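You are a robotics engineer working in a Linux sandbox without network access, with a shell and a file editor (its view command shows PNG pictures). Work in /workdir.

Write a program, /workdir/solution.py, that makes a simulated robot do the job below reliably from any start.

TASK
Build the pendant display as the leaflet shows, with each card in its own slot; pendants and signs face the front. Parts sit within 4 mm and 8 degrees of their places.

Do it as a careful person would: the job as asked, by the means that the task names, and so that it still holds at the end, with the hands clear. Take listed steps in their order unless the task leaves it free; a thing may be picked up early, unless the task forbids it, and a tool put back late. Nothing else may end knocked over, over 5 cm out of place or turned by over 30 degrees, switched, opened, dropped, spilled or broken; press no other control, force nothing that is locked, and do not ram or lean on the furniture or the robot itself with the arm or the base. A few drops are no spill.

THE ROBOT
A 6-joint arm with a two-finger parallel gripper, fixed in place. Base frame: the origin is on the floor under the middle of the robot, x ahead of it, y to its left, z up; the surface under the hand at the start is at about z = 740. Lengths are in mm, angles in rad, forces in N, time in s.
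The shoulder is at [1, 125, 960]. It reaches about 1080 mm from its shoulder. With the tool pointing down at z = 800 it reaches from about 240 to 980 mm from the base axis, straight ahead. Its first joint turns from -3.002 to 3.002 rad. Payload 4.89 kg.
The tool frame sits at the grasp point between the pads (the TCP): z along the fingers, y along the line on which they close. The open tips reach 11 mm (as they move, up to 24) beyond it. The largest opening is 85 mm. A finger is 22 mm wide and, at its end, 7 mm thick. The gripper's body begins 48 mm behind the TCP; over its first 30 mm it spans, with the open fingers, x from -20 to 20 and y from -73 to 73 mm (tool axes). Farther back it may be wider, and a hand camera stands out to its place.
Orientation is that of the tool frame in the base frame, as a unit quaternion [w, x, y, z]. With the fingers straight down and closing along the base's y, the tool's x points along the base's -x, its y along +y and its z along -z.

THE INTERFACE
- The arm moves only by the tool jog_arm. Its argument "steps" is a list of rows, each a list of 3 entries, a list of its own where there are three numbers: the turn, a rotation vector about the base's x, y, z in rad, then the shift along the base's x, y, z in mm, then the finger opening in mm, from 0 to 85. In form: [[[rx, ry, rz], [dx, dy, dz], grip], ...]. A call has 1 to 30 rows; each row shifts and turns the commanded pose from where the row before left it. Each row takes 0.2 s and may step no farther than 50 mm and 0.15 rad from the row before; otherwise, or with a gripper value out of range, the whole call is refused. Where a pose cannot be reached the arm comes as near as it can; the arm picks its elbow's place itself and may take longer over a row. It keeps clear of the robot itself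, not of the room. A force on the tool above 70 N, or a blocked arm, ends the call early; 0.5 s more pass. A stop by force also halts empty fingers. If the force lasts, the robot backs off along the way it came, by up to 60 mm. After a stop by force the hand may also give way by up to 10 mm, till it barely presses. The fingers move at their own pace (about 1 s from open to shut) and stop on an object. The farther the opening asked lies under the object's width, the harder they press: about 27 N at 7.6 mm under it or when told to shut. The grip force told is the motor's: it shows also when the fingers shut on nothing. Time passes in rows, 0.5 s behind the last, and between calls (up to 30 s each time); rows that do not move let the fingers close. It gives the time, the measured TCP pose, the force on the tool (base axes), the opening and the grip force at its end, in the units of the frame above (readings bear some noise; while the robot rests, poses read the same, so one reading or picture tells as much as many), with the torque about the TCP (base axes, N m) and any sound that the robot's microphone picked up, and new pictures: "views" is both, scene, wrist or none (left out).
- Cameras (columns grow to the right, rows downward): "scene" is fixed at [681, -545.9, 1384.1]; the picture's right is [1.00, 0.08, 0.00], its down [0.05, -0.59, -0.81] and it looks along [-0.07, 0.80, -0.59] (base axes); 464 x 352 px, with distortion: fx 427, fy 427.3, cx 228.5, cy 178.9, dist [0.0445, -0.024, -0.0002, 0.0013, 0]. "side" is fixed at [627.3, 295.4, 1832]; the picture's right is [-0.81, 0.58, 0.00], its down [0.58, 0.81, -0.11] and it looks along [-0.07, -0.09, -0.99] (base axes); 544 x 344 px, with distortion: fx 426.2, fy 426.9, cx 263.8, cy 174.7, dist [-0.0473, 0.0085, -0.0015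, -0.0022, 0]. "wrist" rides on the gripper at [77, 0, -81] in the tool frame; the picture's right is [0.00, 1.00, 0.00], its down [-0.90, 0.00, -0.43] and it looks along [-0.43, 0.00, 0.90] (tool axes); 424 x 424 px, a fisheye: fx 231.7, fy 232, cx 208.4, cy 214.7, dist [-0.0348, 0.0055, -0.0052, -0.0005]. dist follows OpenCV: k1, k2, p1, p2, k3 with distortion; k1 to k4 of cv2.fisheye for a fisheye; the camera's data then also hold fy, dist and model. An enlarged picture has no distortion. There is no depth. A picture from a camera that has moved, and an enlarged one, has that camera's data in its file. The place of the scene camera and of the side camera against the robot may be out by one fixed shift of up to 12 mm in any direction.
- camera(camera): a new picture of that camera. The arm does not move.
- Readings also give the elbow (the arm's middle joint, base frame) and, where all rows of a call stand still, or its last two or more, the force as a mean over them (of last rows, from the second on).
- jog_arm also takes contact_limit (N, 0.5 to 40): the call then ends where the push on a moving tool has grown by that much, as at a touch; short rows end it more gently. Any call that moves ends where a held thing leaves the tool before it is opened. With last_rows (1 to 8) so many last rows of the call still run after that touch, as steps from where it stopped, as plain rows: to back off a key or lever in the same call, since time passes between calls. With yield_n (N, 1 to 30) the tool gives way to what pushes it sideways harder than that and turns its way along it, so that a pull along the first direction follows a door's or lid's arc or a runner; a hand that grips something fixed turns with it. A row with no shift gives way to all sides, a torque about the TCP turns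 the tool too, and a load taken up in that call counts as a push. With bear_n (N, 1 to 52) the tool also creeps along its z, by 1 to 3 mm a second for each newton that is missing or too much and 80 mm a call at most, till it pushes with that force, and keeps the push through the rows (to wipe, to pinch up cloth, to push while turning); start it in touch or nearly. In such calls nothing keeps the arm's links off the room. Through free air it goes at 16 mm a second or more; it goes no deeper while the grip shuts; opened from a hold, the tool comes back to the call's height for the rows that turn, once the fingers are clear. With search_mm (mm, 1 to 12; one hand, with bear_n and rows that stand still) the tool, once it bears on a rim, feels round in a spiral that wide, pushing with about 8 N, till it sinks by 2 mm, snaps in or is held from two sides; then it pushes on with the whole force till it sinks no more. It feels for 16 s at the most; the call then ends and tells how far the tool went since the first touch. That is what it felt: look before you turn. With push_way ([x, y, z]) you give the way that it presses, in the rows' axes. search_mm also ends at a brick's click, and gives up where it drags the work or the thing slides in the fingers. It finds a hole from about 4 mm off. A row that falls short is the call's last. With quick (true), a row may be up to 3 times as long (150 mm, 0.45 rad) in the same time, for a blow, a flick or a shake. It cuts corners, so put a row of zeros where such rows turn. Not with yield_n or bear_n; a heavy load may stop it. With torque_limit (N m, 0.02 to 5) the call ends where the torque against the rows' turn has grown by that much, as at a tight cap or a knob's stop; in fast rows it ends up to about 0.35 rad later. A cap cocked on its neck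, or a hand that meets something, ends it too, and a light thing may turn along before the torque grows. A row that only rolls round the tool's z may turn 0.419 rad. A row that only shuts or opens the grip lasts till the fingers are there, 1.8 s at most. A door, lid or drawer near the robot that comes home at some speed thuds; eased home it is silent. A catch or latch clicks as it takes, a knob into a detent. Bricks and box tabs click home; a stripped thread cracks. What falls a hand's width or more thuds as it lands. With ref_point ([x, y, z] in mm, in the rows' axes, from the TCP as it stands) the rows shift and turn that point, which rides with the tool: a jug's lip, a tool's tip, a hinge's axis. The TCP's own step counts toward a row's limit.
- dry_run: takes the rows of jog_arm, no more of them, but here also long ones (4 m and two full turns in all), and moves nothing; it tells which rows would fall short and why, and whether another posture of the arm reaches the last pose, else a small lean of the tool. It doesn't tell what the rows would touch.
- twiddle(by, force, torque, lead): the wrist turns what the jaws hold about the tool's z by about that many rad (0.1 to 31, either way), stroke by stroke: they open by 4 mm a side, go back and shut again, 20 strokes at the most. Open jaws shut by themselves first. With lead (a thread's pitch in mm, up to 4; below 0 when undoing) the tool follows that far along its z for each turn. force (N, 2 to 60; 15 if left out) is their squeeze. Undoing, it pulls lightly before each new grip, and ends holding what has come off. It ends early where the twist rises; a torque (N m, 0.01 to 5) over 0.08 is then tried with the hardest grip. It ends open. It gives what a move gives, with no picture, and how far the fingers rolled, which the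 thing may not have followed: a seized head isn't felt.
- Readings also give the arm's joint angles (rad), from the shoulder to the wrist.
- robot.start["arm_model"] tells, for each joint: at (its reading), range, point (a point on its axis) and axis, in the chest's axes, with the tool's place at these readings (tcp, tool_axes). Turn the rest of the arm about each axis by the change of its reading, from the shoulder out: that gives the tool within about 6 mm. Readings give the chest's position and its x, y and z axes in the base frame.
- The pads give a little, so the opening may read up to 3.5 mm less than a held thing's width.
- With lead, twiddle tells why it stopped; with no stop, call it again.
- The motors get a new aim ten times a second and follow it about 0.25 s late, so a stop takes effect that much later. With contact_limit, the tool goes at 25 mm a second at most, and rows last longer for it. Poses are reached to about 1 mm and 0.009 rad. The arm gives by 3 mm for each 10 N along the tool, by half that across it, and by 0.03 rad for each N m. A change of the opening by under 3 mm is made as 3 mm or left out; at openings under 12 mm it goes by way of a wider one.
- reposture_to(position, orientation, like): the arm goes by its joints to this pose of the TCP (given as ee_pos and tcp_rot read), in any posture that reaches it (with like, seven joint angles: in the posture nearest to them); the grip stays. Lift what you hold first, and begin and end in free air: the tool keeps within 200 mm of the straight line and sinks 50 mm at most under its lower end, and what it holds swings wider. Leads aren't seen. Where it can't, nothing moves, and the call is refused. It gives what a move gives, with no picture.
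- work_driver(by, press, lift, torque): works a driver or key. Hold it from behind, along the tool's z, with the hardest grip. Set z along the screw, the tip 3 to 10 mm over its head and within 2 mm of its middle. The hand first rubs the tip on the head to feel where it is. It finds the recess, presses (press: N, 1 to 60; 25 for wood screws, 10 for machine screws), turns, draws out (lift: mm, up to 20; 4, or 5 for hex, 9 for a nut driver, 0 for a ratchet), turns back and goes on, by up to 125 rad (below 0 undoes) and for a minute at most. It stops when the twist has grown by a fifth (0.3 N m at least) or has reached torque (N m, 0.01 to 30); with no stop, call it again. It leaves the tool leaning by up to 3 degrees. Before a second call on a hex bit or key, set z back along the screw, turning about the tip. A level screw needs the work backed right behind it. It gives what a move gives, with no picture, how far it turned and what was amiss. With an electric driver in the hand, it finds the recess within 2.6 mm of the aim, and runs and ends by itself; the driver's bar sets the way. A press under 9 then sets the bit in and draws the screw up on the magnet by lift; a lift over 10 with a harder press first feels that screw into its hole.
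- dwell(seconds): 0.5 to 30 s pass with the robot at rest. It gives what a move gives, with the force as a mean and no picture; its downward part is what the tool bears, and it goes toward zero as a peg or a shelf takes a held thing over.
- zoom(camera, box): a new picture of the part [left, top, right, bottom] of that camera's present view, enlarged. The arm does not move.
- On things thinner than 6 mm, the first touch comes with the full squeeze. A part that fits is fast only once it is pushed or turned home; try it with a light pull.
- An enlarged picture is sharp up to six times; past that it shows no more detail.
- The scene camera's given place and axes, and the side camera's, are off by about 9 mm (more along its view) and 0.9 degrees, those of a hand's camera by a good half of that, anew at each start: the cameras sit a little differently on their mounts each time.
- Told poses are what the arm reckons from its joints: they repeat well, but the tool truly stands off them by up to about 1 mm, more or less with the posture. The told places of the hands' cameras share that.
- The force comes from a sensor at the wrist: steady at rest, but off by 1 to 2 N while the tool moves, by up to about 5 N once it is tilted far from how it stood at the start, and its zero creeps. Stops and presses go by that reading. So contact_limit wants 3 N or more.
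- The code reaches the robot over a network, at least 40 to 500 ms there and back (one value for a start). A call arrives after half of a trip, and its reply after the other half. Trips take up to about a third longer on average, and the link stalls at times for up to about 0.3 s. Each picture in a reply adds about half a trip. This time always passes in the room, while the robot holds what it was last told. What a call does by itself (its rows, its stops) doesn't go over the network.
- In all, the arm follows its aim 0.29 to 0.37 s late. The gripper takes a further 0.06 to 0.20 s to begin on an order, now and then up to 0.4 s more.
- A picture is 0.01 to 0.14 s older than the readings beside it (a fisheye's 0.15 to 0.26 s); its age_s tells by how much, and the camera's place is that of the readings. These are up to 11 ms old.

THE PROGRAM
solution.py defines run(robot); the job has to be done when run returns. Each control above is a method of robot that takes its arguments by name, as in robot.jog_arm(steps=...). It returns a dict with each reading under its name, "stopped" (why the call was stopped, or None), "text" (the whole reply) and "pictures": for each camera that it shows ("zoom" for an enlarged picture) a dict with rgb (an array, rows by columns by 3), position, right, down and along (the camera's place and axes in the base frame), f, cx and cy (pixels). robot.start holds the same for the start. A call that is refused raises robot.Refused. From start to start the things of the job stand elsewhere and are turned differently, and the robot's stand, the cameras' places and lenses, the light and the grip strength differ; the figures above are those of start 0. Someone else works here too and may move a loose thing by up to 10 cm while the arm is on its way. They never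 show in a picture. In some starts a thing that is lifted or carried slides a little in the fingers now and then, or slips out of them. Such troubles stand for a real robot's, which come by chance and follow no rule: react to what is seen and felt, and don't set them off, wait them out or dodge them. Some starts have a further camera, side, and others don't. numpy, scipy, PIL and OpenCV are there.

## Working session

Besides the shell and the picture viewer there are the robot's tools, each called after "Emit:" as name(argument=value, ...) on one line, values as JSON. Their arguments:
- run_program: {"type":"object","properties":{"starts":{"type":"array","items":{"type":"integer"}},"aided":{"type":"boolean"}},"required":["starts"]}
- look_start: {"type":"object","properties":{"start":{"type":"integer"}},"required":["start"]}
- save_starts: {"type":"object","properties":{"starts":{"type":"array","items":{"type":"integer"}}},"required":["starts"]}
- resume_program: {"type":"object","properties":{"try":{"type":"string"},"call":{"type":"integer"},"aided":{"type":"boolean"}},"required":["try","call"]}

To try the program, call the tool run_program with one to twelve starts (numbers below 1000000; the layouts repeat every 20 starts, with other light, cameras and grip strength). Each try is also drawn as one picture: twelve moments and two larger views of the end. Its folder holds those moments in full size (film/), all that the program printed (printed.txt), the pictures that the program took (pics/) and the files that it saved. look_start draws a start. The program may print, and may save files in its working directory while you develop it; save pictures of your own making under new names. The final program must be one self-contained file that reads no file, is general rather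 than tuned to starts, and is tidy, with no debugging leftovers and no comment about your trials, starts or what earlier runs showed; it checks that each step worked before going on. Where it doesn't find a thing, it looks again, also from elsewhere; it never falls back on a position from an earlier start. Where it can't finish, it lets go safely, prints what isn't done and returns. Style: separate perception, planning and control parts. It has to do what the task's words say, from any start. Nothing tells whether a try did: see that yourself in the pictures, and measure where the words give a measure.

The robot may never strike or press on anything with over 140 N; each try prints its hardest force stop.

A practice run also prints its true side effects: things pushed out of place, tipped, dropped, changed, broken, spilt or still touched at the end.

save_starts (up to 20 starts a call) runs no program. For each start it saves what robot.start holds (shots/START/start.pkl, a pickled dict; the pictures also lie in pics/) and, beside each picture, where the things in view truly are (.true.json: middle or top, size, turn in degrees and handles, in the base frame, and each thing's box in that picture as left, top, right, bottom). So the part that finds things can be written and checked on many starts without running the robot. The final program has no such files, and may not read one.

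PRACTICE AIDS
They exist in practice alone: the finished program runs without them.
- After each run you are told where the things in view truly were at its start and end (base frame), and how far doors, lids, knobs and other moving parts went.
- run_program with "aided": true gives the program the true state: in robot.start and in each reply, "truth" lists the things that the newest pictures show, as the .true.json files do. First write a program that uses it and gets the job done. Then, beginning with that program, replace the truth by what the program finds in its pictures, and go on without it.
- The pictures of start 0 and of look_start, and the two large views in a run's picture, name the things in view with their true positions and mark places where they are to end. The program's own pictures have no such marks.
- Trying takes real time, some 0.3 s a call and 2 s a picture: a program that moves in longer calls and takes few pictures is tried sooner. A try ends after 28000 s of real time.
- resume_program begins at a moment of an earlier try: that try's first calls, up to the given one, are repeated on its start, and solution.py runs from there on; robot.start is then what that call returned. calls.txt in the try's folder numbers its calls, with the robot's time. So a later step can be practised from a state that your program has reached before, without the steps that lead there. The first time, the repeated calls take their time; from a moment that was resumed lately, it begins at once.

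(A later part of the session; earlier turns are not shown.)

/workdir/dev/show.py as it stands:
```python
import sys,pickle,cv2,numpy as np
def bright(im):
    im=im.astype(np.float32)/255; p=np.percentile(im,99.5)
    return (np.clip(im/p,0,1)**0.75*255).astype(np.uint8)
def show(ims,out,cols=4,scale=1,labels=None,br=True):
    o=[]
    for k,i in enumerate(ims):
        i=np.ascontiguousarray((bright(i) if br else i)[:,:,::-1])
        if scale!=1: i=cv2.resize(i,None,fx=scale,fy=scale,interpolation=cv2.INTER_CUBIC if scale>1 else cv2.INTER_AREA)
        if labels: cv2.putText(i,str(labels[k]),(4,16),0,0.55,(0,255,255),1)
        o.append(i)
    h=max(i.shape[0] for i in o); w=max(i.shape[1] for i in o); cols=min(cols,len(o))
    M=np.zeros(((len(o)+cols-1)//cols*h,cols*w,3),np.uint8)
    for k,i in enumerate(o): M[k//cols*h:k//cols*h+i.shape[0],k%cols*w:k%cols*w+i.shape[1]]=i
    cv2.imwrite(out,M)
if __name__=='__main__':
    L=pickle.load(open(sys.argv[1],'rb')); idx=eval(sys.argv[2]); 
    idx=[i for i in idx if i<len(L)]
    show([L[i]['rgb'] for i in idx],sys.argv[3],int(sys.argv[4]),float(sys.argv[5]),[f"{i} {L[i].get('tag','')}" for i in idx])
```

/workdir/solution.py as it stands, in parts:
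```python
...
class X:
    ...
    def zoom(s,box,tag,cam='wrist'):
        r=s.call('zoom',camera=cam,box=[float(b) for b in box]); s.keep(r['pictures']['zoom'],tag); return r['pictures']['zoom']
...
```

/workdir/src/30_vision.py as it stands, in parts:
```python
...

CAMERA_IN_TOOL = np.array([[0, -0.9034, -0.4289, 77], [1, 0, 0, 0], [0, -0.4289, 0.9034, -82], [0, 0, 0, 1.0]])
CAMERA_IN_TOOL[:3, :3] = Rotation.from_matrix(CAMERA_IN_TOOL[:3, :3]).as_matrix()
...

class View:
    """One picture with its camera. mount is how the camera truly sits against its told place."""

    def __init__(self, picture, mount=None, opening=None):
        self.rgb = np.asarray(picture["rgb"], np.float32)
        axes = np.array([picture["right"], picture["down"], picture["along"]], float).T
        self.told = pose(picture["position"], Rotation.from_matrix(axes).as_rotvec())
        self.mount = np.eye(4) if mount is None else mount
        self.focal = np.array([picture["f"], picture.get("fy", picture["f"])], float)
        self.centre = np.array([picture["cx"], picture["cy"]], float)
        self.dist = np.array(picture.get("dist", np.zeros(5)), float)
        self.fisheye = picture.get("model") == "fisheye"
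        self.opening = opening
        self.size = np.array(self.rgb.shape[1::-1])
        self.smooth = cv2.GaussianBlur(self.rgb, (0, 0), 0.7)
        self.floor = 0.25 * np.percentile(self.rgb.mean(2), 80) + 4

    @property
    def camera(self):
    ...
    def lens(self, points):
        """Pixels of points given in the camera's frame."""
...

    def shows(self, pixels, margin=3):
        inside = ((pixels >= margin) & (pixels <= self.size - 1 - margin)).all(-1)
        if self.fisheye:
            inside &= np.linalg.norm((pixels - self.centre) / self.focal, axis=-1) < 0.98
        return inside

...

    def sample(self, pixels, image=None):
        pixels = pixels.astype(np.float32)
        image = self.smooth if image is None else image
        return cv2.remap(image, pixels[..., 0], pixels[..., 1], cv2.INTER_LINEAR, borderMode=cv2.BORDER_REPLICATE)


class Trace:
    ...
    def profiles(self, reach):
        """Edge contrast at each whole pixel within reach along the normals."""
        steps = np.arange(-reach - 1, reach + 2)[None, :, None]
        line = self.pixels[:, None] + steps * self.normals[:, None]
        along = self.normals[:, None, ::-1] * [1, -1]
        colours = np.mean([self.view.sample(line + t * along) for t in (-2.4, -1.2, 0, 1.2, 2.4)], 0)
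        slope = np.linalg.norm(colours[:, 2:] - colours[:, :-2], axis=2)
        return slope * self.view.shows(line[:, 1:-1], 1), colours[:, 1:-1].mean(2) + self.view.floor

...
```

View /workdir/tmp/a.png

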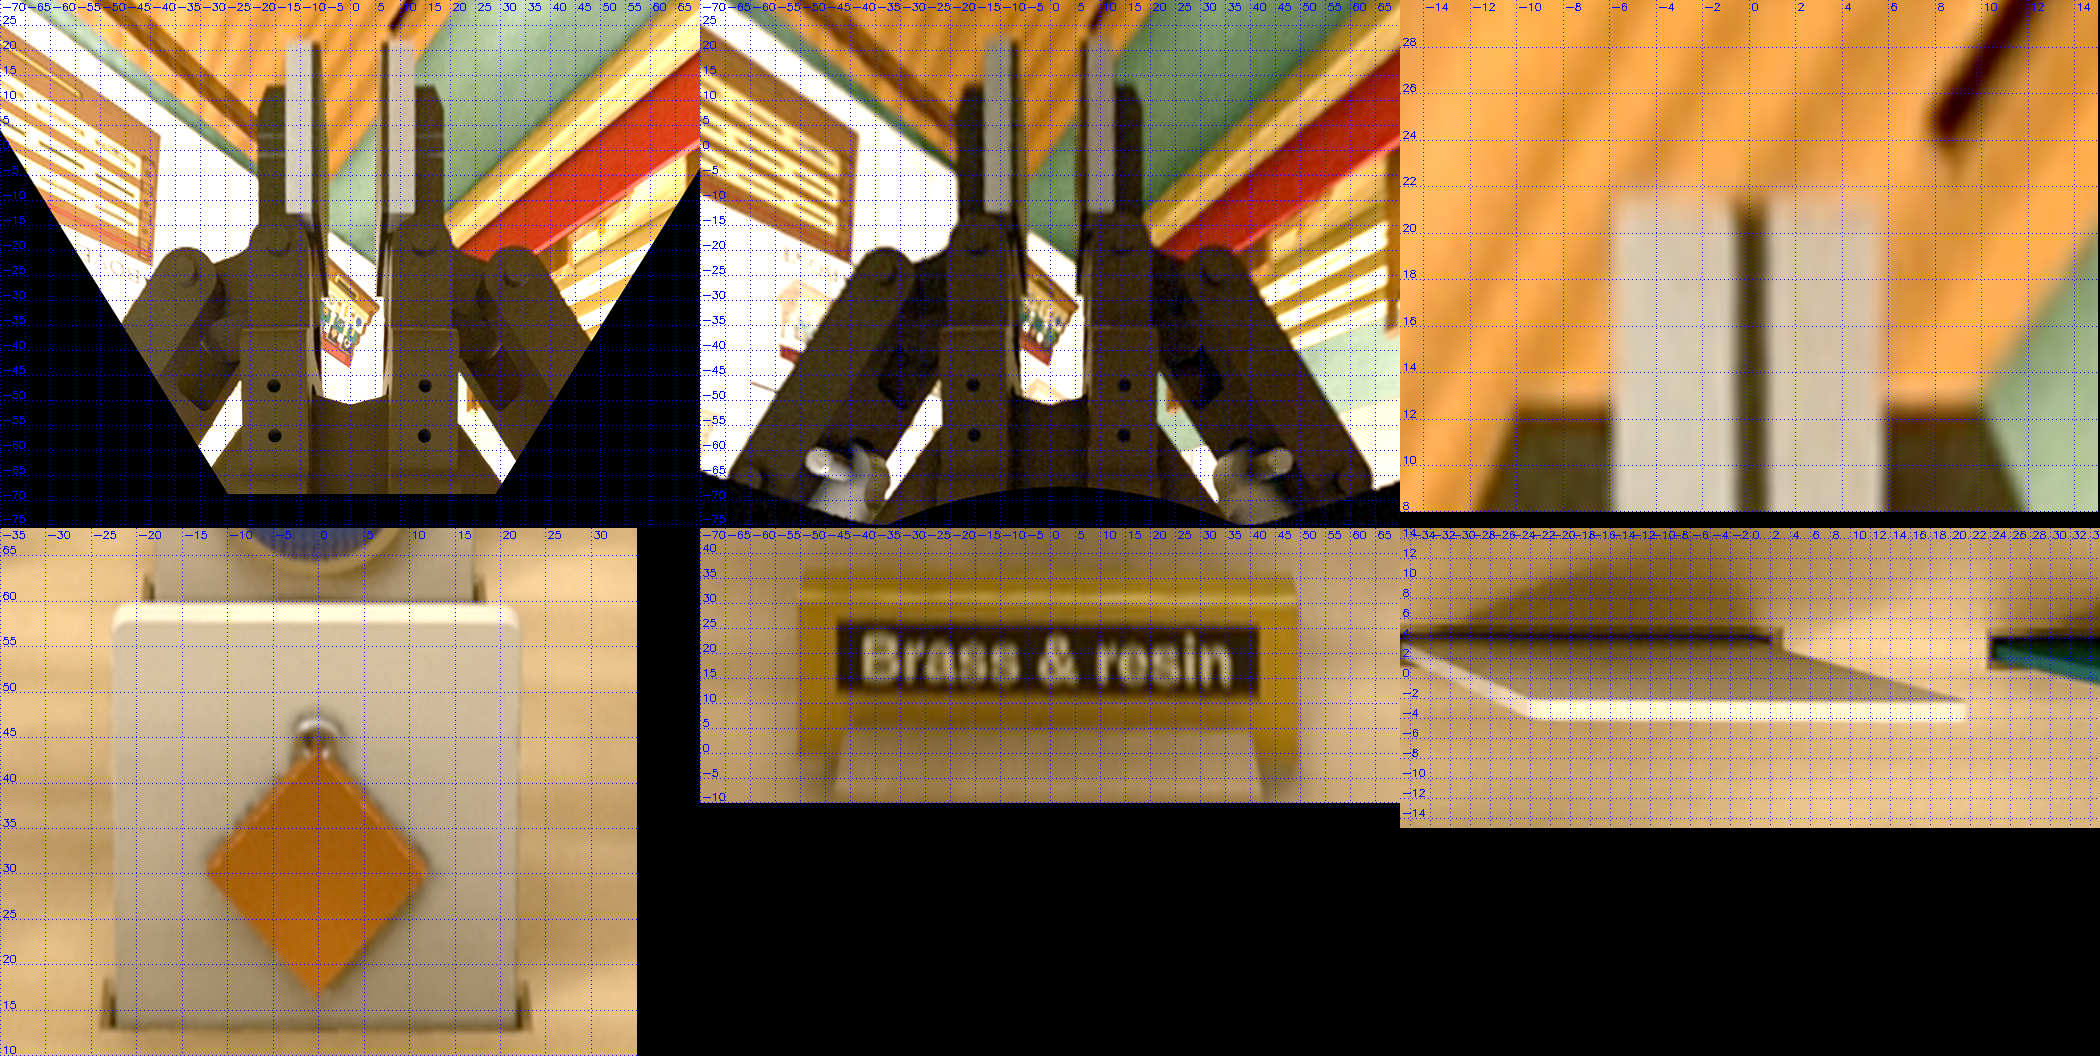

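```bash
cd /workdir; cat > src/10_geometry.py <<'E'
"""Builds the pendant display as its leaflet shows.

The hand camera is calibrated on the display's base, and models of the parts are fitted to the edges in
its pictures. Each part is located just before it is gripped, measured again in the hand together with its
seat, lowered under a force limit and checked once it has been let go.

Parts: geometry, models, perception, planning, control, and the job that ties them together.
"""

import itertools

import cv2
import numpy as np
from scipy import fft, ndimage
from scipy.optimize import least_squares, linear_sum_assignment
from scipy.spatial.transform import Rotation

# ======================================================================
# Geometry (mm, rad; poses are 4 x 4 matrices)
# ======================================================================

DEG = np.pi / 180
UP = np.array([0.0, 0.0, 1.0])
CORNERS = np.array(list(itertools.product((-1.0, 1.0), repeat=3)))


def pose(position=(0, 0, 0), turn=(0, 0, 0)):
    """The pose with this position and this rotation vector."""
    result = np.eye(4)
    result[:3, :3] = cv2.Rodrigues(np.array(turn, float))[0]
    result[:3, 3] = position
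    return result


def shift(x=0.0, y=0.0, z=0.0):
    return pose((x, y, z))


def spin(x=0.0, y=0.0, z=0.0):
    return pose(turn=(x, y, z))


def turn_of(matrix):
    return Rotation.from_matrix(matrix[:3, :3]).as_rotvec()


def twist(frame):
    """Position and rotation vector of a pose, as six numbers."""
    return np.r_[frame[:3, 3], turn_of(frame)]


def inverse(frame):
    result = np.eye(4)
    result[:3, :3] = frame[:3, :3].T
    result[:3, 3] = -frame[:3, :3].T @ frame[:3, 3]
    return result


def apply(frame, points):
    return np.asarray(points, float) @ frame[:3, :3].T + frame[:3, 3]


def unit(vectors):
    return vectors / (np.linalg.norm(vectors, axis=-1, keepdims=True) + 1e-12)


def wrap(angle):
    return (angle + np.pi) % (2 * np.pi) - np.pi


def heading(frame):
    """The direction of a pose's x axis, seen from above."""
    return np.arctan2(frame[1, 0], frame[0, 0])


def level(position, direction):
    return pose(position, (0, 0, direction))


def step_between(a, b):
    """Shift and turn, in the room's axes, that lead from one pose to another."""
    return np.r_[b[:3, 3] - a[:3, 3], turn_of(b[:3, :3] @ a[:3, :3].T)]


def stepped(frame, step):
    result = spin(*step[3:]) @ frame
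    result[:3, 3] = frame[:3, 3] + step[:3]
    return result


def box(x, y, z):
    """A box as the map from the cube [-1, 1]^3; each side is a range, or a number for plus and minus that."""
    low, high = np.array([(-r, r) if np.isscalar(r) else sorted(r) for r in (x, y, z)], float).T
    return shift(*(low + high) / 2) @ np.diag(np.r_[(high - low) / 2, 1])


def bar(a, b, width, radius):
    """A box round the line between two points of the y-z plane."""
    way = np.subtract(b, a)
    return pose((0, *a), (np.arctan2(way[1], way[0]), 0, 0)) @ box(width, (0, np.hypot(*way)), radius)


def corners_of(boxes):
    return np.einsum("nij,kj->nki", boxes[:, :3, :3], CORNERS) + boxes[:, None, :3, 3]


def rays_hit(origin, ends, boxes, skin=0.2):
    """Which straight lines from origin to ends pass through one of the boxes, deeper than its skin."""
    back = np.linalg.inv(boxes)
    limits = 1 - skin / np.linalg.norm(boxes[:, :3, :3], axis=1)
    start = back[:, :3, :3] @ origin + back[:, :3, 3]
    way = np.einsum("nij,pj->pni", back[:, :3, :3], ends - origin) + 1e-12
    first, second = (-limits - start) / way, (limits - start) / way
    enter, leave = np.minimum(first, second).max(2), np.maximum(first, second).min(2)
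    return ((enter < leave) & (leave > 0) & (enter < 1)).any(1)


def clearance(first, second, enough=40.0):
    """The least gap between two sets of boxes by separating axes, up to enough; below zero they overlap."""
    spans = [np.abs(boxes[:, :3, :3]).sum(2) for boxes in (first, second)]
    apart = np.abs(first[:, None, :3, 3] - second[None, :, :3, 3]) - spans[0][:, None] - spans[1][None]
    i, j = np.nonzero(apart.max(2) < enough)
    if not len(i):
        return enough
    a, b = first[i, :3, :3].transpose(0, 2, 1), second[j, :3, :3].transpose(0, 2, 1)
    crossed = np.cross(unit(a)[:, :, None], unit(b)[:, None]).reshape(-1, 9, 3)
    axes = unit(np.concatenate([a, b, crossed + 1e-7], 1))
    gaps = np.abs(np.einsum("nki,ni->nk", axes, first[i, :3, 3] - second[j, :3, 3]))
    gaps -= np.abs(axes @ np.concatenate([a, b], 1).transpose(0, 2, 1)).sum(2)
    return min(gaps.max(1).min(), enough)

E
cat > src/20_models.py <<'E'

# ======================================================================
# Models. A part's origin is the middle of its underside, x runs along
# its long side, y towards its back and z up.
# ======================================================================

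def loop(corners):
    corners = [np.array(c, float) for c in corners]
    return list(zip(corners, corners[1:] + corners[:1]))


def rim(x, y, z, at=(0, 0)):
    """The outline of a level rectangle with these half sizes."""
    return loop([(at[0] + a * x, at[1] + b * y, z) for a, b in ((-1, -1), (1, -1), (1, 1), (-1, 1))])


def ring(radius, z, at):
    return loop([(at[0] + radius * np.cos(a), at[1] + radius * np.sin(a), z) for a in np.arange(10) * np.pi / 5])


def plate(outline, half):
    """The edges of an upright plate with this outline in x and z."""
    faces = [edge for y in (-half, half) for edge in loop([(x, y, z) for x, z in outline])]
    return faces + [((x, -half, z), (x, half, z)) for x, z in outline]


def rounded_plate(x, half, height, radius):
    """The edges of an upright rectangular plate with rounded corners."""
    cut = 0.3 * radius
    right = [(x - radius, 0), (x - cut, cut), (x, radius), (x, height - radius), (x - cut, height - cut),
             (x - radius, height)]
    outline = right + [(-a, b) for a, b in reversed(right)]
    return plate(outline, half)[:24] + [((a, -half, b), (a, half, b)) for a, b in outline[1::3]]


class Shape:
    """A part's solid boxes, and the points along its edges that pictures are searched for.

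    rods are round bars, seen by their flanks; sunk edges lie in a recess of the top.
    """

    def __init__(self, boxes, edges, spacing, rods=(), sunk=()):
        self.boxes = np.array(boxes)
        self.corners = corners_of(self.boxes).reshape(-1, 3)
        self.low, self.high = self.corners.min(0), self.corners.max(0)
        self.middle = (self.low + self.high) / 2
        lines = [(a, b, 0.0, 0.0) for a, b in edges]
        lines += [(a, b, side * radius, 0.0) for a, b, radius in rods for side in (-1, 1)]
        lines += [(a, b, 0.0, BOARD - a[2]) for a, b in sunk]
        rows = []
        for a, b, radius, depth in lines:
            a, b = np.array(a, float), np.array(b, float)
            length = np.linalg.norm(b - a)
            count = max(round(length / spacing), min(round(length / 1.2), 3), 1)
            rows += [np.r_[a + (b - a) * (i + 0.5) / count, (b - a) / length, radius, depth] for i in range(count)]
        rows = np.array(rows).reshape(-1, 8)
        self.points, self.tangents, self.radii, self.depths = rows[:, :3], rows[:, 3:6], rows[:, 6], rows[:, 7]


TABLE_HEIGHT = 740.0                                    # roughly; it is measured at each start
BOARD = 18.0                                            # thickness of base, tray, rack and rails
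SOCKET = 14.0                                           # depth of the slots that sides and cards stand in
GROOVE_X, GROOVE_Y, NAME_SLOT_Y = 130.0, 15.0, -68.0
STEPS = ((-46.0, 24.0), (-10.0, 46.0), (26.0, 68.0))    # a side's pegs: place along it, height of the step
PEG = 12.5
FORK_X, FORK_FLOOR, FORK_TOP = 54.0, 110.0, 132.0
SLOT_X = (-90.0, -30.0, 30.0, 90.0)
RACK_SLOTS = [(x, y) for y in (-62.0, -10.0, 42.0, 94.0) for x in (-72.0, 0.0, 72.0)]

BASE = Shape([box(145, 85, (0, BOARD))], rim(145, 85, BOARD), 5,
             sunk=[e for x in (-GROOVE_X, GROOVE_X) for e in rim(6.3, 62.3, BOARD - 1.3, (x, GROOVE_Y))]
             + rim(50.5, 1.8, BOARD - 1.3, (0, NAME_SLOT_Y)))
SIDE = Shape([box(62, 6, (0, 24)), box((-26, 62), 6, (0, 46)), box((10, 62), 6, (0, 68)), box((46, 62), 6, (0, 110)),
              box((46, 51.7), 6, (0, 132)), box((56.3, 62), 6, (0, 132))],
             plate([(-62, 0), (-62, 24), (-26, 24), (-26, 46), (10, 46), (10, 68), (46, 68), (46, 132), (50.4, 132),
                    (51.7, 130.5), (51.7, 110), (56.3, 110), (56.3, 130.5), (57.6, 132), (62, 132), (62, 0)], 6), 3,
             rods=[((x, 0, z + 1), (x, 0, z + 9), 2.5) for x, z in STEPS])
RAIL = Shape([box(140, 12, (0, BOARD))],
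             plate([(-140, 0), (-140, BOARD), (140, BOARD), (140, 0)], 12)
             + [e for x in (-120, 120) for e in loop([(x, -12, 0), (x, -12, BOARD), (x, 12, BOARD), (x, 12, 0)])]
             + [e for x in (-GROOVE_X, GROOVE_X) for e in ring(3.2, BOARD, (x, 0))], 4,
             sunk=[e for x in SLOT_X for e in rim(22.3, 1.4, BOARD - 1.6, (x, 0))])
HEADER = Shape([box(142, 2, (0, 58))], rounded_plate(142, 2, 58, 3), 4)
NAMEPLATE = Shape([box(50, 1.5, (0, 32))], plate([(-50, 0), (-50, 32), (50, 32), (50, 0)], 1.5), 2.5)
CARD = Shape([box(22, 1, (0, 62))], rounded_plate(22, 1, 62, 2.5), 3)
TRAY = Shape([box(155, 122, (0, BOARD))], rim(155, 122, BOARD), 6)
RACK = Shape([box(110, 132, (0, BOARD))], rim(110, 132, BOARD), 5)
LEAFLET = Shape([box(213, (0, 4), (0, 304))], loop([(-213, 0, 0), (213, 0, 0), (213, 0, 304), (-213, 0, 304)]), 8)
LEAFLET_LEAN = spin(x=-31 * DEG)

CAMERA_IN_TOOL = pose((77, 0, -82), (0, -25.4 * DEG, 0)) @ spin(z=np.pi / 2)
POINTING_DOWN = spin(y=np.pi)


def fingertip(opening):
    """How far the fingertips reach beyond the tool's origin."""
    return np.sqrt(57.5 ** 2 - (opening / 2 - 5.5) ** 2) - 33.2


def finger_boxes(opening):
    """Both fingers with their linkages, in the tool's frame."""
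    half, tip = opening / 2, fingertip(opening)
    crank = 0.8 * (1 - opening / 85) - 0.12
    pivot, knuckle = (half + 7.7, tip - 44.5), (half + 27, tip - 50.5)
    elbow = (33 + 32 * np.cos(crank), -84 + 32 * np.sin(crank))
    finger = np.array([box(11, (half, half + 7), (tip - 38, tip)),
                       box(11, (half + 6, half + 12), (tip - 38, tip - 11)),
                       bar((half + 7, tip - 42), (half + 29, tip - 49), 11, 5.5),
                       bar(np.add(knuckle, (-2, 3)), np.add(elbow, (2, -3)), 13, 6.5),
                       bar(np.add(pivot, (0, 5)), (13, -78), 19.5, 6.5),
                       bar(elbow, (30, -84), 13, 8)])
    return np.concatenate([finger, spin(z=np.pi) @ finger])


def hand_boxes(opening):
    """The whole hand with its camera, in the tool's frame."""
    return np.concatenate([finger_boxes(opening), [box(20, 32, (-78, -48)), box(40, 44, (-150, -76)),
                                                   box((30, 104), 18, (-125, -72)), box((-66, -30), 30, (-150, -88)),
                                                   box(48, 48, (-300, -140))]])


class Body:
    """A thing in the room, with its pose as far as it is known."""

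    def __init__(self, name, shape, frame):
        self.name, self.shape, self.pose = name, shape, frame

    @property
    def boxes(self):
        return self.pose @ self.shape.boxes

    @property
    def corners(self):
        return apply(self.pose, self.shape.corners)

    @property
    def middle(self):
        return apply(self.pose, self.shape.middle)

    def at(self, frame):
        return Body(self.name, self.shape, frame)

    def distance_to(self, frame):
        """How far the corner that is farthest from its place in that pose would have to go."""
        return np.linalg.norm(self.corners - apply(frame, self.shape.corners), axis=1).max()


def boxes_of(bodies):
    return np.concatenate([body.boxes for body in bodies])

E
cat > src/40_planning.py <<'E'

# ======================================================================
# Planning: what the arm can reach, and how it gets there untouched
# ======================================================================

class Chain:
    """The arm's kinematics, from the model that the robot gives of itself."""

    def __init__(self, start):
        model = start["arm_model"]
        chest = pose(start["chest position"], turn_of(np.array(start["chest axes"]).T))
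        self.live = [i for i, axis in enumerate(model["axis"]) if np.any(axis)]
        self.zero, self.range = np.array(model["at"])[self.live], np.array(model["range"])[self.live]
        self.points = apply(chest, np.array(model["point"])[self.live])
        self.axes = unit(np.array(model["axis"])[self.live] @ chest[:3, :3].T)
        self.tool = chest @ pose(model["tcp"], turn_of(np.array(model["tool_axes"]).T))

    def forward(self, joints):
        """The tool's pose, and each joint's point and axis."""
        frame, points, axes = np.eye(4), [], []
        for point, axis, angle in zip(self.points, self.axes, joints - self.zero):
            points.append(apply(frame, point))
            axes.append(frame[:3, :3] @ axis)
            link = pose(turn=axis * angle)
            link[:3, 3] = point - link[:3, :3] @ point
            frame = frame @ link
        return frame @ self.tool, np.array(points), np.array(axes)

    def solve(self, target, joints):
        """The joint angles for a pose that lie next to the given ones, limits aside; None if there are none."""
        for _ in range(30):
            tool, points, axes = self.forward(joints)
            error = step_between(tool, target) * [1, 1, 1, 300, 300, 300]
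            if np.abs(error).max() < 1:
                return joints
            slopes = np.hstack([np.cross(axes, tool[:3, 3] - points), axes * 300]).T
            change = np.linalg.solve(slopes.T @ slopes + 25 * np.eye(len(joints)), slopes.T @ error)
            joints = joints + change / max(1, np.abs(change).max() / 0.4)
        return None

    def allows(self, joints, spare=0.06):
        """Whether these angles keep off the joints' ends, a stretched elbow and a flat wrist."""
        return (joints is not None and (joints > self.range[:, 0] + spare).all()
                and (joints < self.range[:, 1] - spare).all() and joints[2] > 0.3 and np.sin(joints[4]) > 0.3)

    def posture(self, target):
        """The angles with which the arm reaches a pose in its usual posture, or None."""
        seed = self.zero.copy()
        seed[0] += wrap(np.arctan2(target[1, 3], target[0, 3]) - np.arctan2(self.tool[1, 3], self.tool[0, 3]))
        seed[-1] += turn_of(inverse(self.forward(seed)[0]) @ target)[2]
        joints = self.solve(target, seed)
        if joints is not None:
            joints[-1] = wrap(joints[-1])
        return joints if self.allows(joints, 0.1) else None

    def wrist_boxes(self, joints):
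        return np.array([shift(*point) @ box(58, 58, 62) for point in self.forward(joints)[1][3:5]])


def tool_pose(position, direction, pitch=0.0):
    """The tool pointing down with its camera looking that way; pitch raises the camera's gaze."""
    return level(position, direction) @ spin(y=-pitch) @ POINTING_DOWN


def gaze(target, direction, slant, distance):
    """The tool's pose from which the camera looks at a point, slanted from the vertical."""
    tool = tool_pose((0, 0, 0), direction, slant - 25.4 * DEG)
    camera = tool @ CAMERA_IN_TOOL
    return shift(*(target - camera[:3, 2] * distance - camera[:3, 3])) @ tool


def facing(tool):
    """The direction that the camera looks in, seen from above."""
    return np.arctan2(-tool[0, 1], tool[1, 1])


def line(start, end, stride=40.0):
    """Evenly spaced poses on the straight way between two poses, without the first."""
    step = step_between(start, end)
    count = int(np.ceil(max(np.linalg.norm(step[:3]) / stride, np.linalg.norm(step[3:]) / 0.12, 0.1)))
    return [stepped(start, step * (i + 1) / count) for i in range(count)]


def swing(start, end, turn):
    """Poses from start to end on which the tool turns about the vertical by turn; it starts and ends slowly."""
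    rest = step_between(spin(z=turn) @ start, end)[3:]
    way = end[:3, 3] - start[:3, 3]
    count = int(np.ceil(1.5 * max(np.linalg.norm(way) / 45, (abs(turn) + np.linalg.norm(rest)) / 0.14, 0.1)))
    poses = []
    for part in (np.arange(count) + 1) / count:
        part = part * part * (3 - 2 * part)
        frame = spin(z=turn * (part - 1)) @ spin(*rest * part) @ spin(z=turn) @ start
        frame[:3, 3] = start[:3, 3] + way * part
        poses.append(frame)
    return poses


def sweep_clearance(poses, moving, obstacles):
    """The least gap between boxes that ride with the tool through these poses and the obstacles."""
    return clearance((np.array(poses)[:, None] @ moving).reshape(-1, 4, 4), obstacles)


def plan_route(chain, joints, start, end, moving, obstacles):
    """Up, across and down again, as low as leaves room above everything. None if there is no such way."""
    near = wrap(facing(end) - facing(start))
    wanted = min(18, max(sweep_clearance([start, end], moving, obstacles) - 3, 2))
    for turn in (near, near - np.copysign(2 * np.pi, near)):
        for height in np.arange(min(start[2, 3], end[2, 3]), TABLE_HEIGHT + 520, 15):
            first, last = (shift(z=max(height - frame[2, 3], 0)) @ frame for frame in (start, end))
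            across = swing(first, last, turn)
            dense = [p for a, b in zip([first] + across, across) for p in line(a, b, 15)]
            short = np.linalg.norm(step_between(start, end) * [1, 1, 0, 150, 150, 150]) < 25
            if sweep_clearance(dense, moving, obstacles) < (wanted if short else 18):
                continue
            route = line(start, first) + across + line(last, end)
            angles, fine = joints, True
            for frame in route:
                angles = chain.solve(frame, angles)
                fine = chain.allows(angles, 0.02)
                if not fine or clearance(chain.wrist_boxes(angles), obstacles) < 5:
                    break
            else:
                return route
            if not fine:
                break
    return None

E
cat > src/50_control.py <<'E'

# ======================================================================
# Control: the robot's calls, in terms of poses
# ======================================================================

class Trouble(Exception):
    """A step did not go as planned."""


class Slipped(Trouble):
    """The held part has left the fingers."""


class Arm:
    """Moves the tool through poses and takes pictures with the hand's camera."""

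    def __init__(self, robot):
        self.robot, self.reading = robot, robot.start
        self.chain = Chain(robot.start)
        self.aim, self.grip = self.tool, min(robot.start["opening"], 85.0)
        self.mount = np.eye(4)
        self.held_width = 0.0
        self.wide = View(robot.start["pictures"]["wrist"])
        self.bias = (self.wide.told @ inverse(CAMERA_IN_TOOL))[:3, 3] - self.tool[:3, 3]

    @property
    def tool(self):
        w, x, y, z = self.reading["tcp_rot"]
        return pose(self.reading["ee_pos"], Rotation.from_quat([x, y, z, w]).as_rotvec())

    @property
    def joints(self):
        return np.array(self.reading["joint angles"])[self.chain.live]

    @property
    def opening(self):
        return float(np.clip(max(self.reading["opening"], self.held_width), 0, 85))

    def follow(self, poses, rest=1, **options):
        """Goes through the poses; gives the reason if the robot stopped on the way."""
        rows, last = [], self.aim
        for frame in list(poses) + [poses[-1]] * rest:
            step = step_between(last, frame)
            rows.append([step[3:].tolist(), step[:3].tolist(), float(self.grip)])
            last = frame
        for first in range(0, len(rows), 30):
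            self.reading = self.robot.jog_arm(steps=rows[first:first + 30], **options)
            if self.reading["stopped"]:
                self.aim = self.tool
                return self.reading["stopped"]
        self.aim = last
        return None

    def set_grip(self, opening):
        self.grip = opening
        return self.follow([self.aim], rest=2)

    def view(self, picture):
        view = View(picture, self.mount, self.opening)
        view.told = shift(*-self.bias) @ view.told
        return view

    def photo(self):
        """The hand camera's whole picture."""
        return self.view(self.robot.camera(camera="wrist")["pictures"]["wrist"])

    def close_up(self, points):
        """An enlarged picture of the part of the view that holds these points."""
        pixels = self.wide.lens(apply(inverse(self.tool @ CAMERA_IN_TOOL @ self.mount), points))
        pixels = np.clip(pixels, 0, self.wide.size)
        low, high = pixels.min(0), pixels.max(0)
        half = np.clip((high - low).max() / 2 + 8, 36, 125)
        middle = np.clip((low + high) / 2, half, self.wide.size - half)
        frame = [float(v) for v in np.r_[middle - half, middle + half]]
        return self.view(self.robot.zoom(camera="wrist", box=frame)["pictures"]["zoom"])

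E
python3 - <<'E'
import re
s=open('/workdir/src/30_vision.py').read()
a=s.index('CAMERA_IN_TOOL = '); b=s.index('class View')
s=s[:a]+s[b:]
s=s.replace('''        self.told = pose(picture["position"], Rotation.from_matrix(axes).as_rotvec())''','''        self.told = pose(picture["position"], turn_of(axes))''')
s=s.replace('''        self.opening = opening
        self.size''','''        self.size''')
s=s.replace('''np.percentile(self.rgb.mean(2), 80) + 4
''','''np.percentile(self.rgb.mean(2), 80) + 4
        self.free = self.field_of_view(opening)
''')
a=s.index('    def shows('); b=s.index('    def sample(')
s=s[:a]+'''    def field_of_view(self, opening, margin=1.0):
        """The pixels that show the room, not the lens's rim or the gripper with a margin in mm round it."""
        free = np.zeros(self.rgb.shape[:2], np.uint8)
        free[2:-2, 2:-2] = 1
        if self.fisheye:
            rows, columns = np.indices(free.shape)
            free[np.hypot(columns - self.centre[0], rows - self.centre[1]) > 0.98 * self.focal[0]] = 0
        if opening is not None:
            boxes = np.concatenate([finger_boxes(opening), [box(22, 46, (-100, -46))]])
            grown = 1 + margin / np.linalg.norm(boxes[:, :3, :3], axis=1)
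            boxes[:, :3, :3] *= grown[:, None]
            for corners in corners_of(inverse(CAMERA_IN_TOOL @ self.mount) @ boxes):
                pixels = self.lens(((corners[:, None] + corners[None]) / 2).reshape(-1, 3))
                cv2.fillConvexPoly(free, cv2.convexHull(np.clip(pixels, -9999, 9999).round().astype(np.int32)), 0)
        return free.astype(bool)

    def shows(self, pixels):
        whole = np.clip(np.rint(pixels), 0, self.size - 1).astype(int)
        return self.free[whole[..., 1], whole[..., 0]]

    def hidden(self, points, bodies):
        """Which points lie behind one of the bodies."""
        return rays_hit(self.camera[:3, 3], points, boxes_of(bodies))

'''+s[b:]
s=s.replace("self.view.shows(line[:, 1:-1], 1)","self.view.shows(line[:, 1:-1])")
open('/workdir/src/30_vision.py','w').write(s)
E
cat > dev/build.sh <<'E'
#!/bin/bash
# usage: build.sh [extra dev files...]
cd /workdir; cat src/*.py "$@" > solution.py; python3 -m py_compile solution.py && wc -l solution.py
E
chmod +x dev/build.sh
cat > dev/collect.py <<'E'
def run(robot):
    import pickle
    log=[]
    T=robot.start['truth']; arm=Arm(robot)
    def wrapcall(name):
        f=getattr(robot,name)
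        def g(**k):
            r=f(**k)
            for c,p in r['pictures'].items(): log.append(dict(p,tag=tag[0],ee=arm.reading['ee_pos'],q=arm.reading['tcp_rot'],opening=arm.opening,cam=k['camera']))
            return r
        return g
    class R: pass
    r=R(); r.jog_arm=robot.jog_arm; r.camera=wrapcall('camera'); r.zoom=wrapcall('zoom'); arm.robot=r
    tag=['']
    get=lambda n:[t for t in T if t['name']==n]
    b=get('display base')[0]; c=np.array(b['centre']); B=level(c-[0,0,9],b['yaw']*DEG)
    k=np.mean([t['centre'] for t in T if 'card' in t['name']],0); h=np.array(get('header sign')[0]['centre'])
    t=h+np.array([-72,72,0]); mid=(t+k)/2; mid[2]=758
    obst=np.array([shift(500,200,0)@box(2000,2000,(0,900))])
    def go(p):
        route=plan_route(arm.chain,arm.joints,arm.aim,p,hand_boxes(85),obst)
        if route is None: print('no route',tag); return False
        s=arm.follow(route,rest=2); print(tag,s,np.round(step_between(p,arm.tool),4),arm.joints,np.round(arm.chain.posture(p),3) if arm.chain.posture(p) is not None else None); return True
    e=unit((t-k)*[1,1,0]); d=np.arctan2(-e[0],e[1])
    for i,s in enumerate((260,0,-260)):
        tag[0]='over%d'%i
        if go(gaze(mid+e*s,d,15*DEG,430)): arm.photo()
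    sc=View(robot.start['pictures']['scene'])
    az=np.arctan2(c[1],c[0])
    for i,(dd,sl) in enumerate(((-95,12),(0,42),(95,25))):
        tag[0]='cal%d'%i
        if go(gaze(c,az+dd*DEG,sl*DEG,350)): arm.close_up(apply(B,BASE.corners))
    tag[0]='rack'
    if go(gaze(k,45*DEG,38*DEG,330)): arm.close_up(k+CORNERS*[110,110,10])
    tag[0]='tray'
    if go(gaze(h+[-36,36,0],-45*DEG,25*DEG,340)): arm.close_up(t+CORNERS*[130,130,10])
    tag[0]='leaf'
    p=mid+[215,215,130]
    if go(gaze(p,45*DEG,55*DEG,380)): arm.close_up(p+CORNERS*[110,110,30])
    pickle.dump(log,open('log.pkl','wb'))
E
dev/build.sh dev/collect.py; python3 - <<'E'
exec(open('/workdir/dev/load.py').read())
print(CAMERA_IN_TOOL)
st=pickle.load(open('/workdir/shots/12/start.pkl','rb')); ch=Chain(st)
import time; t=time.time()
print(ch.posture(gaze(np.array([561,327,749.]),-45*DEG,10*DEG,330)),time.time()-t)
L=pickle.load(open('/workdir/runs/004_start12/log.pkl','rb'))
ms,ps,M=pickle.load(open('/workdir/tmp/cal3.pkl','rb'))
ims=[]
for i in (1,7,10,11):
    v=View(L[i],M,L[i]['opening']); im=bright(v.rgb); im[~v.free,0]=160; ims.append(im)
show(ims,'/workdir/tmp/a.png',4,br=False)
E
```

```text
697 solution.py
[[  0.     -0.903  -0.429  77.   ]
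 [  1.      0.      0.      0.   ]
 [  0.     -0.429   0.903 -82.   ]
 [  0.      0.      0.      1.   ]]
[0.263 0.319 1.624 1.806 1.339 1.033] 0.0009493827819824219
```

View /workdir/tmp/a.png

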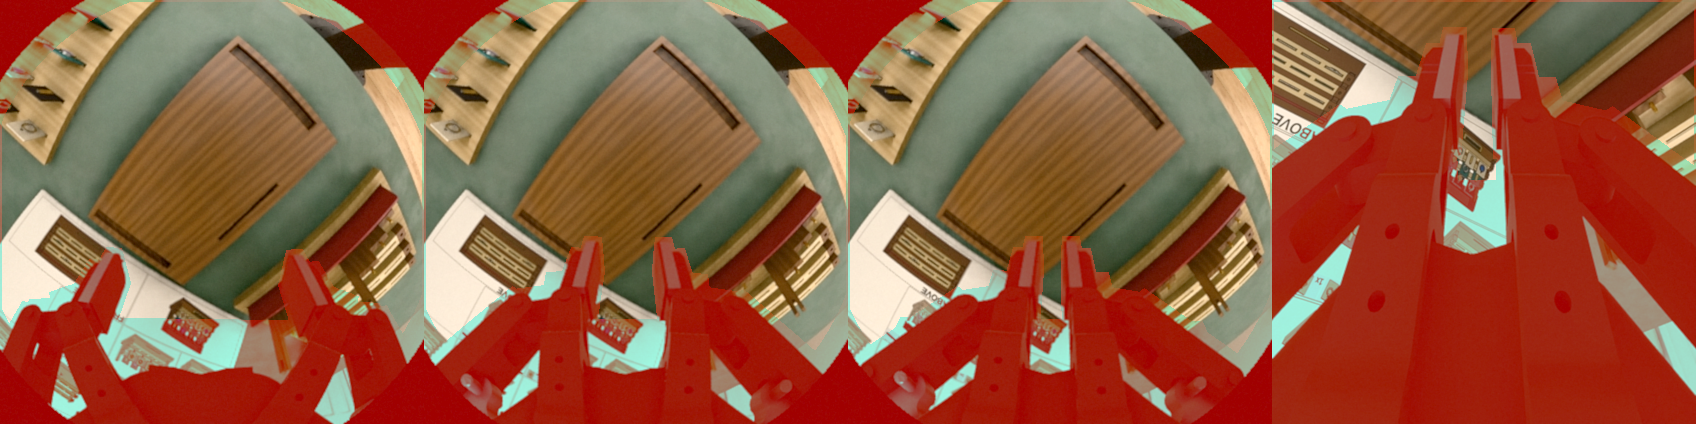

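Emit:
run_program(starts=[0,1], aided=true)

```text
start 0: the program ran to its end; ended at 56 s after 18 calls; force stops 0; side effects: none; picture: runs/005_start0/film.png
truly, at the start (base frame, mm): display base middle [645.0, 206.0, 749.0], turned -129.0 degrees; stepped side middle [393.0, 362.0, 810.0], turned -45.0 degrees; stepped side middle [501.0, 470.0, 810.0], turned -45.0 degrees; slotted rail middle [259.0, 501.0, 749.0], turned 44.0 degrees; slotted rail middle [373.0, 489.0, 767.0], turned 45.0 degrees; slotted rail middle [547.0, 334.0, 749.0], turned -129.0 degrees; header sign middle [482.0, 380.0, 773.0], turned -135.0 degrees; brass nameplate middle [761.0, -28.0, 773.0], turned -47.0 degrees; round pendant card middle [871.0, 74.0, 775.0], turned -47.0 degrees; bar pendant card middle [844.0, -49.0, 775.0], turned -47.0 degrees; ring pendant card middle [861.0, 163.0, 775.0], turned -47.0 degrees; diamond pendant card middle [834.0, 39.0, 775.0], turned -47.0 degrees; bar pendant card middle [747.0, 57.0, 775.0], turned -47.0 degrees; ring pendant card middle [959.0, 57.0, 775.0], turned -47.0 degrees; diamond pendant card middle [882.0, -14.0, 775.0], turned -47.0 degrees; round pendant card middle [784.0, 92.0, 775.0], turned -47.0 degrees
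truly, at the end (base frame, mm): display base middle [645.0, 206.0, 749.0], turned -129.0 degrees; stepped side middle [393.0, 362.0, 810.0], turned -45.0 degrees; stepped side middle [501.0, 470.0, 810.0], turned -45.0 degrees; slotted rail middle [259.0, 501.0, 749.0], turned 44.0 degrees; slotted rail middle [373.0, 489.0, 767.0], turned 45.0 degrees; slotted rail middle [547.0, 334.0, 749.0], turned -129.0 degrees; header sign middle [482.0, 380.0, 773.0], turned -135.0 degrees; brass nameplate middle [761.0, -28.0, 773.0], turned -47.0 degrees; round pendant card middle [871.0, 74.0, 775.0], turned -47.0 degrees; bar pendant card middle [844.0, -49.0, 775.0], turned -47.0 degrees; ring pendant card middle [861.0, 163.0, 775.0], turned -47.0 degrees; diamond pendant card middle [834.0, 39.0, 775.0], turned -47.0 degrees; bar pendant card middle [747.0, 57.0, 775.0], turned -47.0 degrees; ring pendant card middle [959.0, 57.0, 775.0], turned -47.0 degrees; diamond pendant card middle [882.0, -14.0, 775.0], turned -47.0 degrees; round pendant card middle [784.0, 92.0, 775.0], turned -47.0 degrees
['over0'] None [-0.1024 -0.3908  0.5047  0.0022  0.0033  0.0017] [ 0.607  0.14   1.55   1.511  1.609 -0.222] [ 0.609  0.14   1.551  1.513  1.611 -0.219]
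['over1'] None [0.0783 0.705  0.2047 0.0022 0.0033 0.0017] [ 0.194  0.269  1.4    1.52   1.677 -0.63 ] [ 0.194  0.266  1.406  1.525  1.679 -0.629]
['over2'] None [-0.541   0.3007  0.3047  0.0022  0.0033  0.0017] [-0.082  0.651  0.843  1.381  1.712 -0.908] [-0.082  0.651  0.843  1.382  1.714 -0.905]
['cal0'] None [ 0.1121 -0.1552 -0.2394 -0.0015  0.0005  0.0036] [0.058 0.318 1.592 1.869 1.342 1.398] [0.057 0.317 1.594 1.871 1.341 1.401]
['cal1'] None [-4.150e-01  2.743e-01 -3.162e-01 -3.000e-04  1.300e-03 -2.700e-03] [ 0.024 -0.056  2.244  2.466  1.491 -0.271] [ 0.024 -0.057  2.246  2.467  1.491 -0.274]
['cal2'] None [-1.030e-01  4.690e-02 -7.722e-01 -3.000e-03 -6.000e-04  2.300e-03] [ 0.014  0.349  1.573  1.925  1.581 -1.957] [ 0.013  0.348  1.572  1.922  1.577 -1.955]
['rack'] None [ 2.272e-01 -4.978e-01 -6.154e-01  4.400e-03  6.000e-04 -2.700e-03] [-0.295  0.482  1.452  2.039  1.375 -1.066] [-0.293  0.48   1.455  2.04   1.377 -1.068]
['tray'] None [ 3.632e-01 -3.632e-01 -5.091e-01 -1.600e-03 -2.000e-03 -5.000e-04] [0.702 0.213 1.709 1.922 1.566 1.487] [0.702 0.213 1.709 1.921 1.564 1.487]
['leaf'] None [ 3.499e-01 -3.626e-01 -9.940e-01 -2.800e-03 -7.000e-04 -3.200e-03] [ 0.182  0.305  1.592  2.334  1.29  -0.539] [ 0.183  0.303  1.593  2.333  1.288 -0.539]

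start 1: the program ran to its end; ended at 50 s after 18 calls; force stops 0; side effects: none; picture: runs/005_start1/film.png
truly, at the start (base frame, mm): display base middle [552.0, 183.0, 749.0], turned -48.0 degrees; stepped side middle [299.0, 271.0, 810.0], turned -45.0 degrees; stepped side middle [407.0, 378.0, 810.0], turned -45.0 degrees; slotted rail middle [243.0, 436.0, 767.0], turned 45.0 degrees; slotted rail middle [280.0, 399.0, 767.0], turned 45.0 degrees; slotted rail middle [316.0, 362.0, 767.0], turned 45.0 degrees; header sign middle [388.0, 289.0, 773.0], turned -135.0 degrees; brass nameplate middle [677.0, -111.0, 773.0], turned -43.0 degrees; round pendant card middle [780.0, -2.0, 775.0], turned -43.0 degrees; bar pendant card middle [761.0, -126.0, 775.0], turned -43.0 degrees; ring pendant card middle [763.0, 86.0, 775.0], turned -43.0 degrees; diamond pendant card middle [745.0, -39.0, 775.0], turned -43.0 degrees; bar pendant card middle [656.0, -28.0, 775.0], turned -43.0 degrees; ring pendant card middle [868.0, -12.0, 775.0], turned -43.0 degrees; diamond pendant card middle [797.0, -88.0, 775.0], turned -43.0 degrees; round pendant card middle [692.0, 10.0, 775.0], turned -43.0 degrees
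truly, at the end (base frame, mm): display base middle [552.0, 183.0, 749.0], turned -48.0 degrees; stepped side middle [299.0, 271.0, 810.0], turned -45.0 degrees; stepped side middle [407.0, 378.0, 810.0], turned -45.0 degrees; slotted rail middle [243.0, 436.0, 767.0], turned 45.0 degrees; slotted rail middle [280.0, 399.0, 767.0], turned 45.0 degrees; slotted rail middle [316.0, 362.0, 767.0], turned 45.0 degrees; header sign middle [388.0, 289.0, 773.0], turned -135.0 degrees; brass nameplate middle [677.0, -111.0, 773.0], turned -43.0 degrees; round pendant card middle [780.0, -2.0, 775.0], turned -43.0 degrees; bar pendant card middle [761.0, -126.0, 775.0], turned -43.0 degrees; ring pendant card middle [763.0, 86.0, 775.0], turned -43.0 degrees; diamond pendant card middle [745.0, -39.0, 775.0], turned -43.0 degrees; bar pendant card middle [656.0, -28.0, 775.0], turned -43.0 degrees; ring pendant card middle [868.0, -12.0, 775.0], turned -43.0 degrees; diamond pendant card middle [797.0, -88.0, 775.0], turned -43.0 degrees; round pendant card middle [692.0, 10.0, 775.0], turned -43.0 degrees
['over0'] None [ 0.4692 -0.0814 -0.0953  0.0012 -0.0007 -0.0019] [ 0.564 -0.178  1.862  1.511  1.621 -0.283] [ 0.565 -0.178  1.862  1.509  1.622 -0.283]
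['over1'] None [ 0.4552  0.365   0.3047  0.0012 -0.0007 -0.0019] [ 0.061 -0.012  1.724  1.585  1.698 -0.782] [ 0.061 -0.013  1.726  1.585  1.699 -0.783]
['over2'] None [ 0.4412  0.1114  0.0047  0.0012 -0.0007 -0.0019] [-0.213  0.396  1.241  1.55   1.73  -1.058] [-0.214  0.396  1.242  1.55   1.73  -1.059]
['cal0'] None [ 0.4925 -0.0134 -0.1394 -0.0015  0.0021  0.0029] [0.023 0.101 1.859 1.906 1.344 1.351] [0.022 0.098 1.863 1.911 1.342 1.354]
['cal1'] None [ 0.7196 -0.4957  0.0838 -0.0013 -0.0012 -0.0037] [-0.054 -0.34   2.456  2.388  1.468 -0.358] [-0.054 -0.341  2.456  2.386  1.466 -0.36 ]
['cal2'] None [ 1.7460e-01 -1.0601e+00 -7.2200e-02 -8.0000e-04 -4.5000e-03 -1.5000e-03] [-0.031  0.131  1.85   1.988  1.578 -2.007] [-0.03   0.133  1.848  1.984  1.577 -2.008]
['rack'] None [ 0.3272 -1.1478 -0.3154  0.0018  0.0017 -0.0028] [-0.463  0.309  1.695  2.073  1.363 -1.237] [-0.462  0.306  1.699  2.077  1.363 -1.24 ]
['tray'] None [ 0.6632 -0.8632 -0.4091 -0.0079 -0.0016  0.0014] [ 0.681 -0.094  2.037  1.941  1.569  1.464] [ 0.681 -0.095  2.039  1.943  1.564  1.467]
['leaf'] None [ 0.6499 -0.9376 -0.694   0.0027  0.001  -0.001 ] [ 0.04   0.028  1.911  2.335  1.227 -0.674] [ 0.044  0.027  1.91   2.334  1.231 -0.672]
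```

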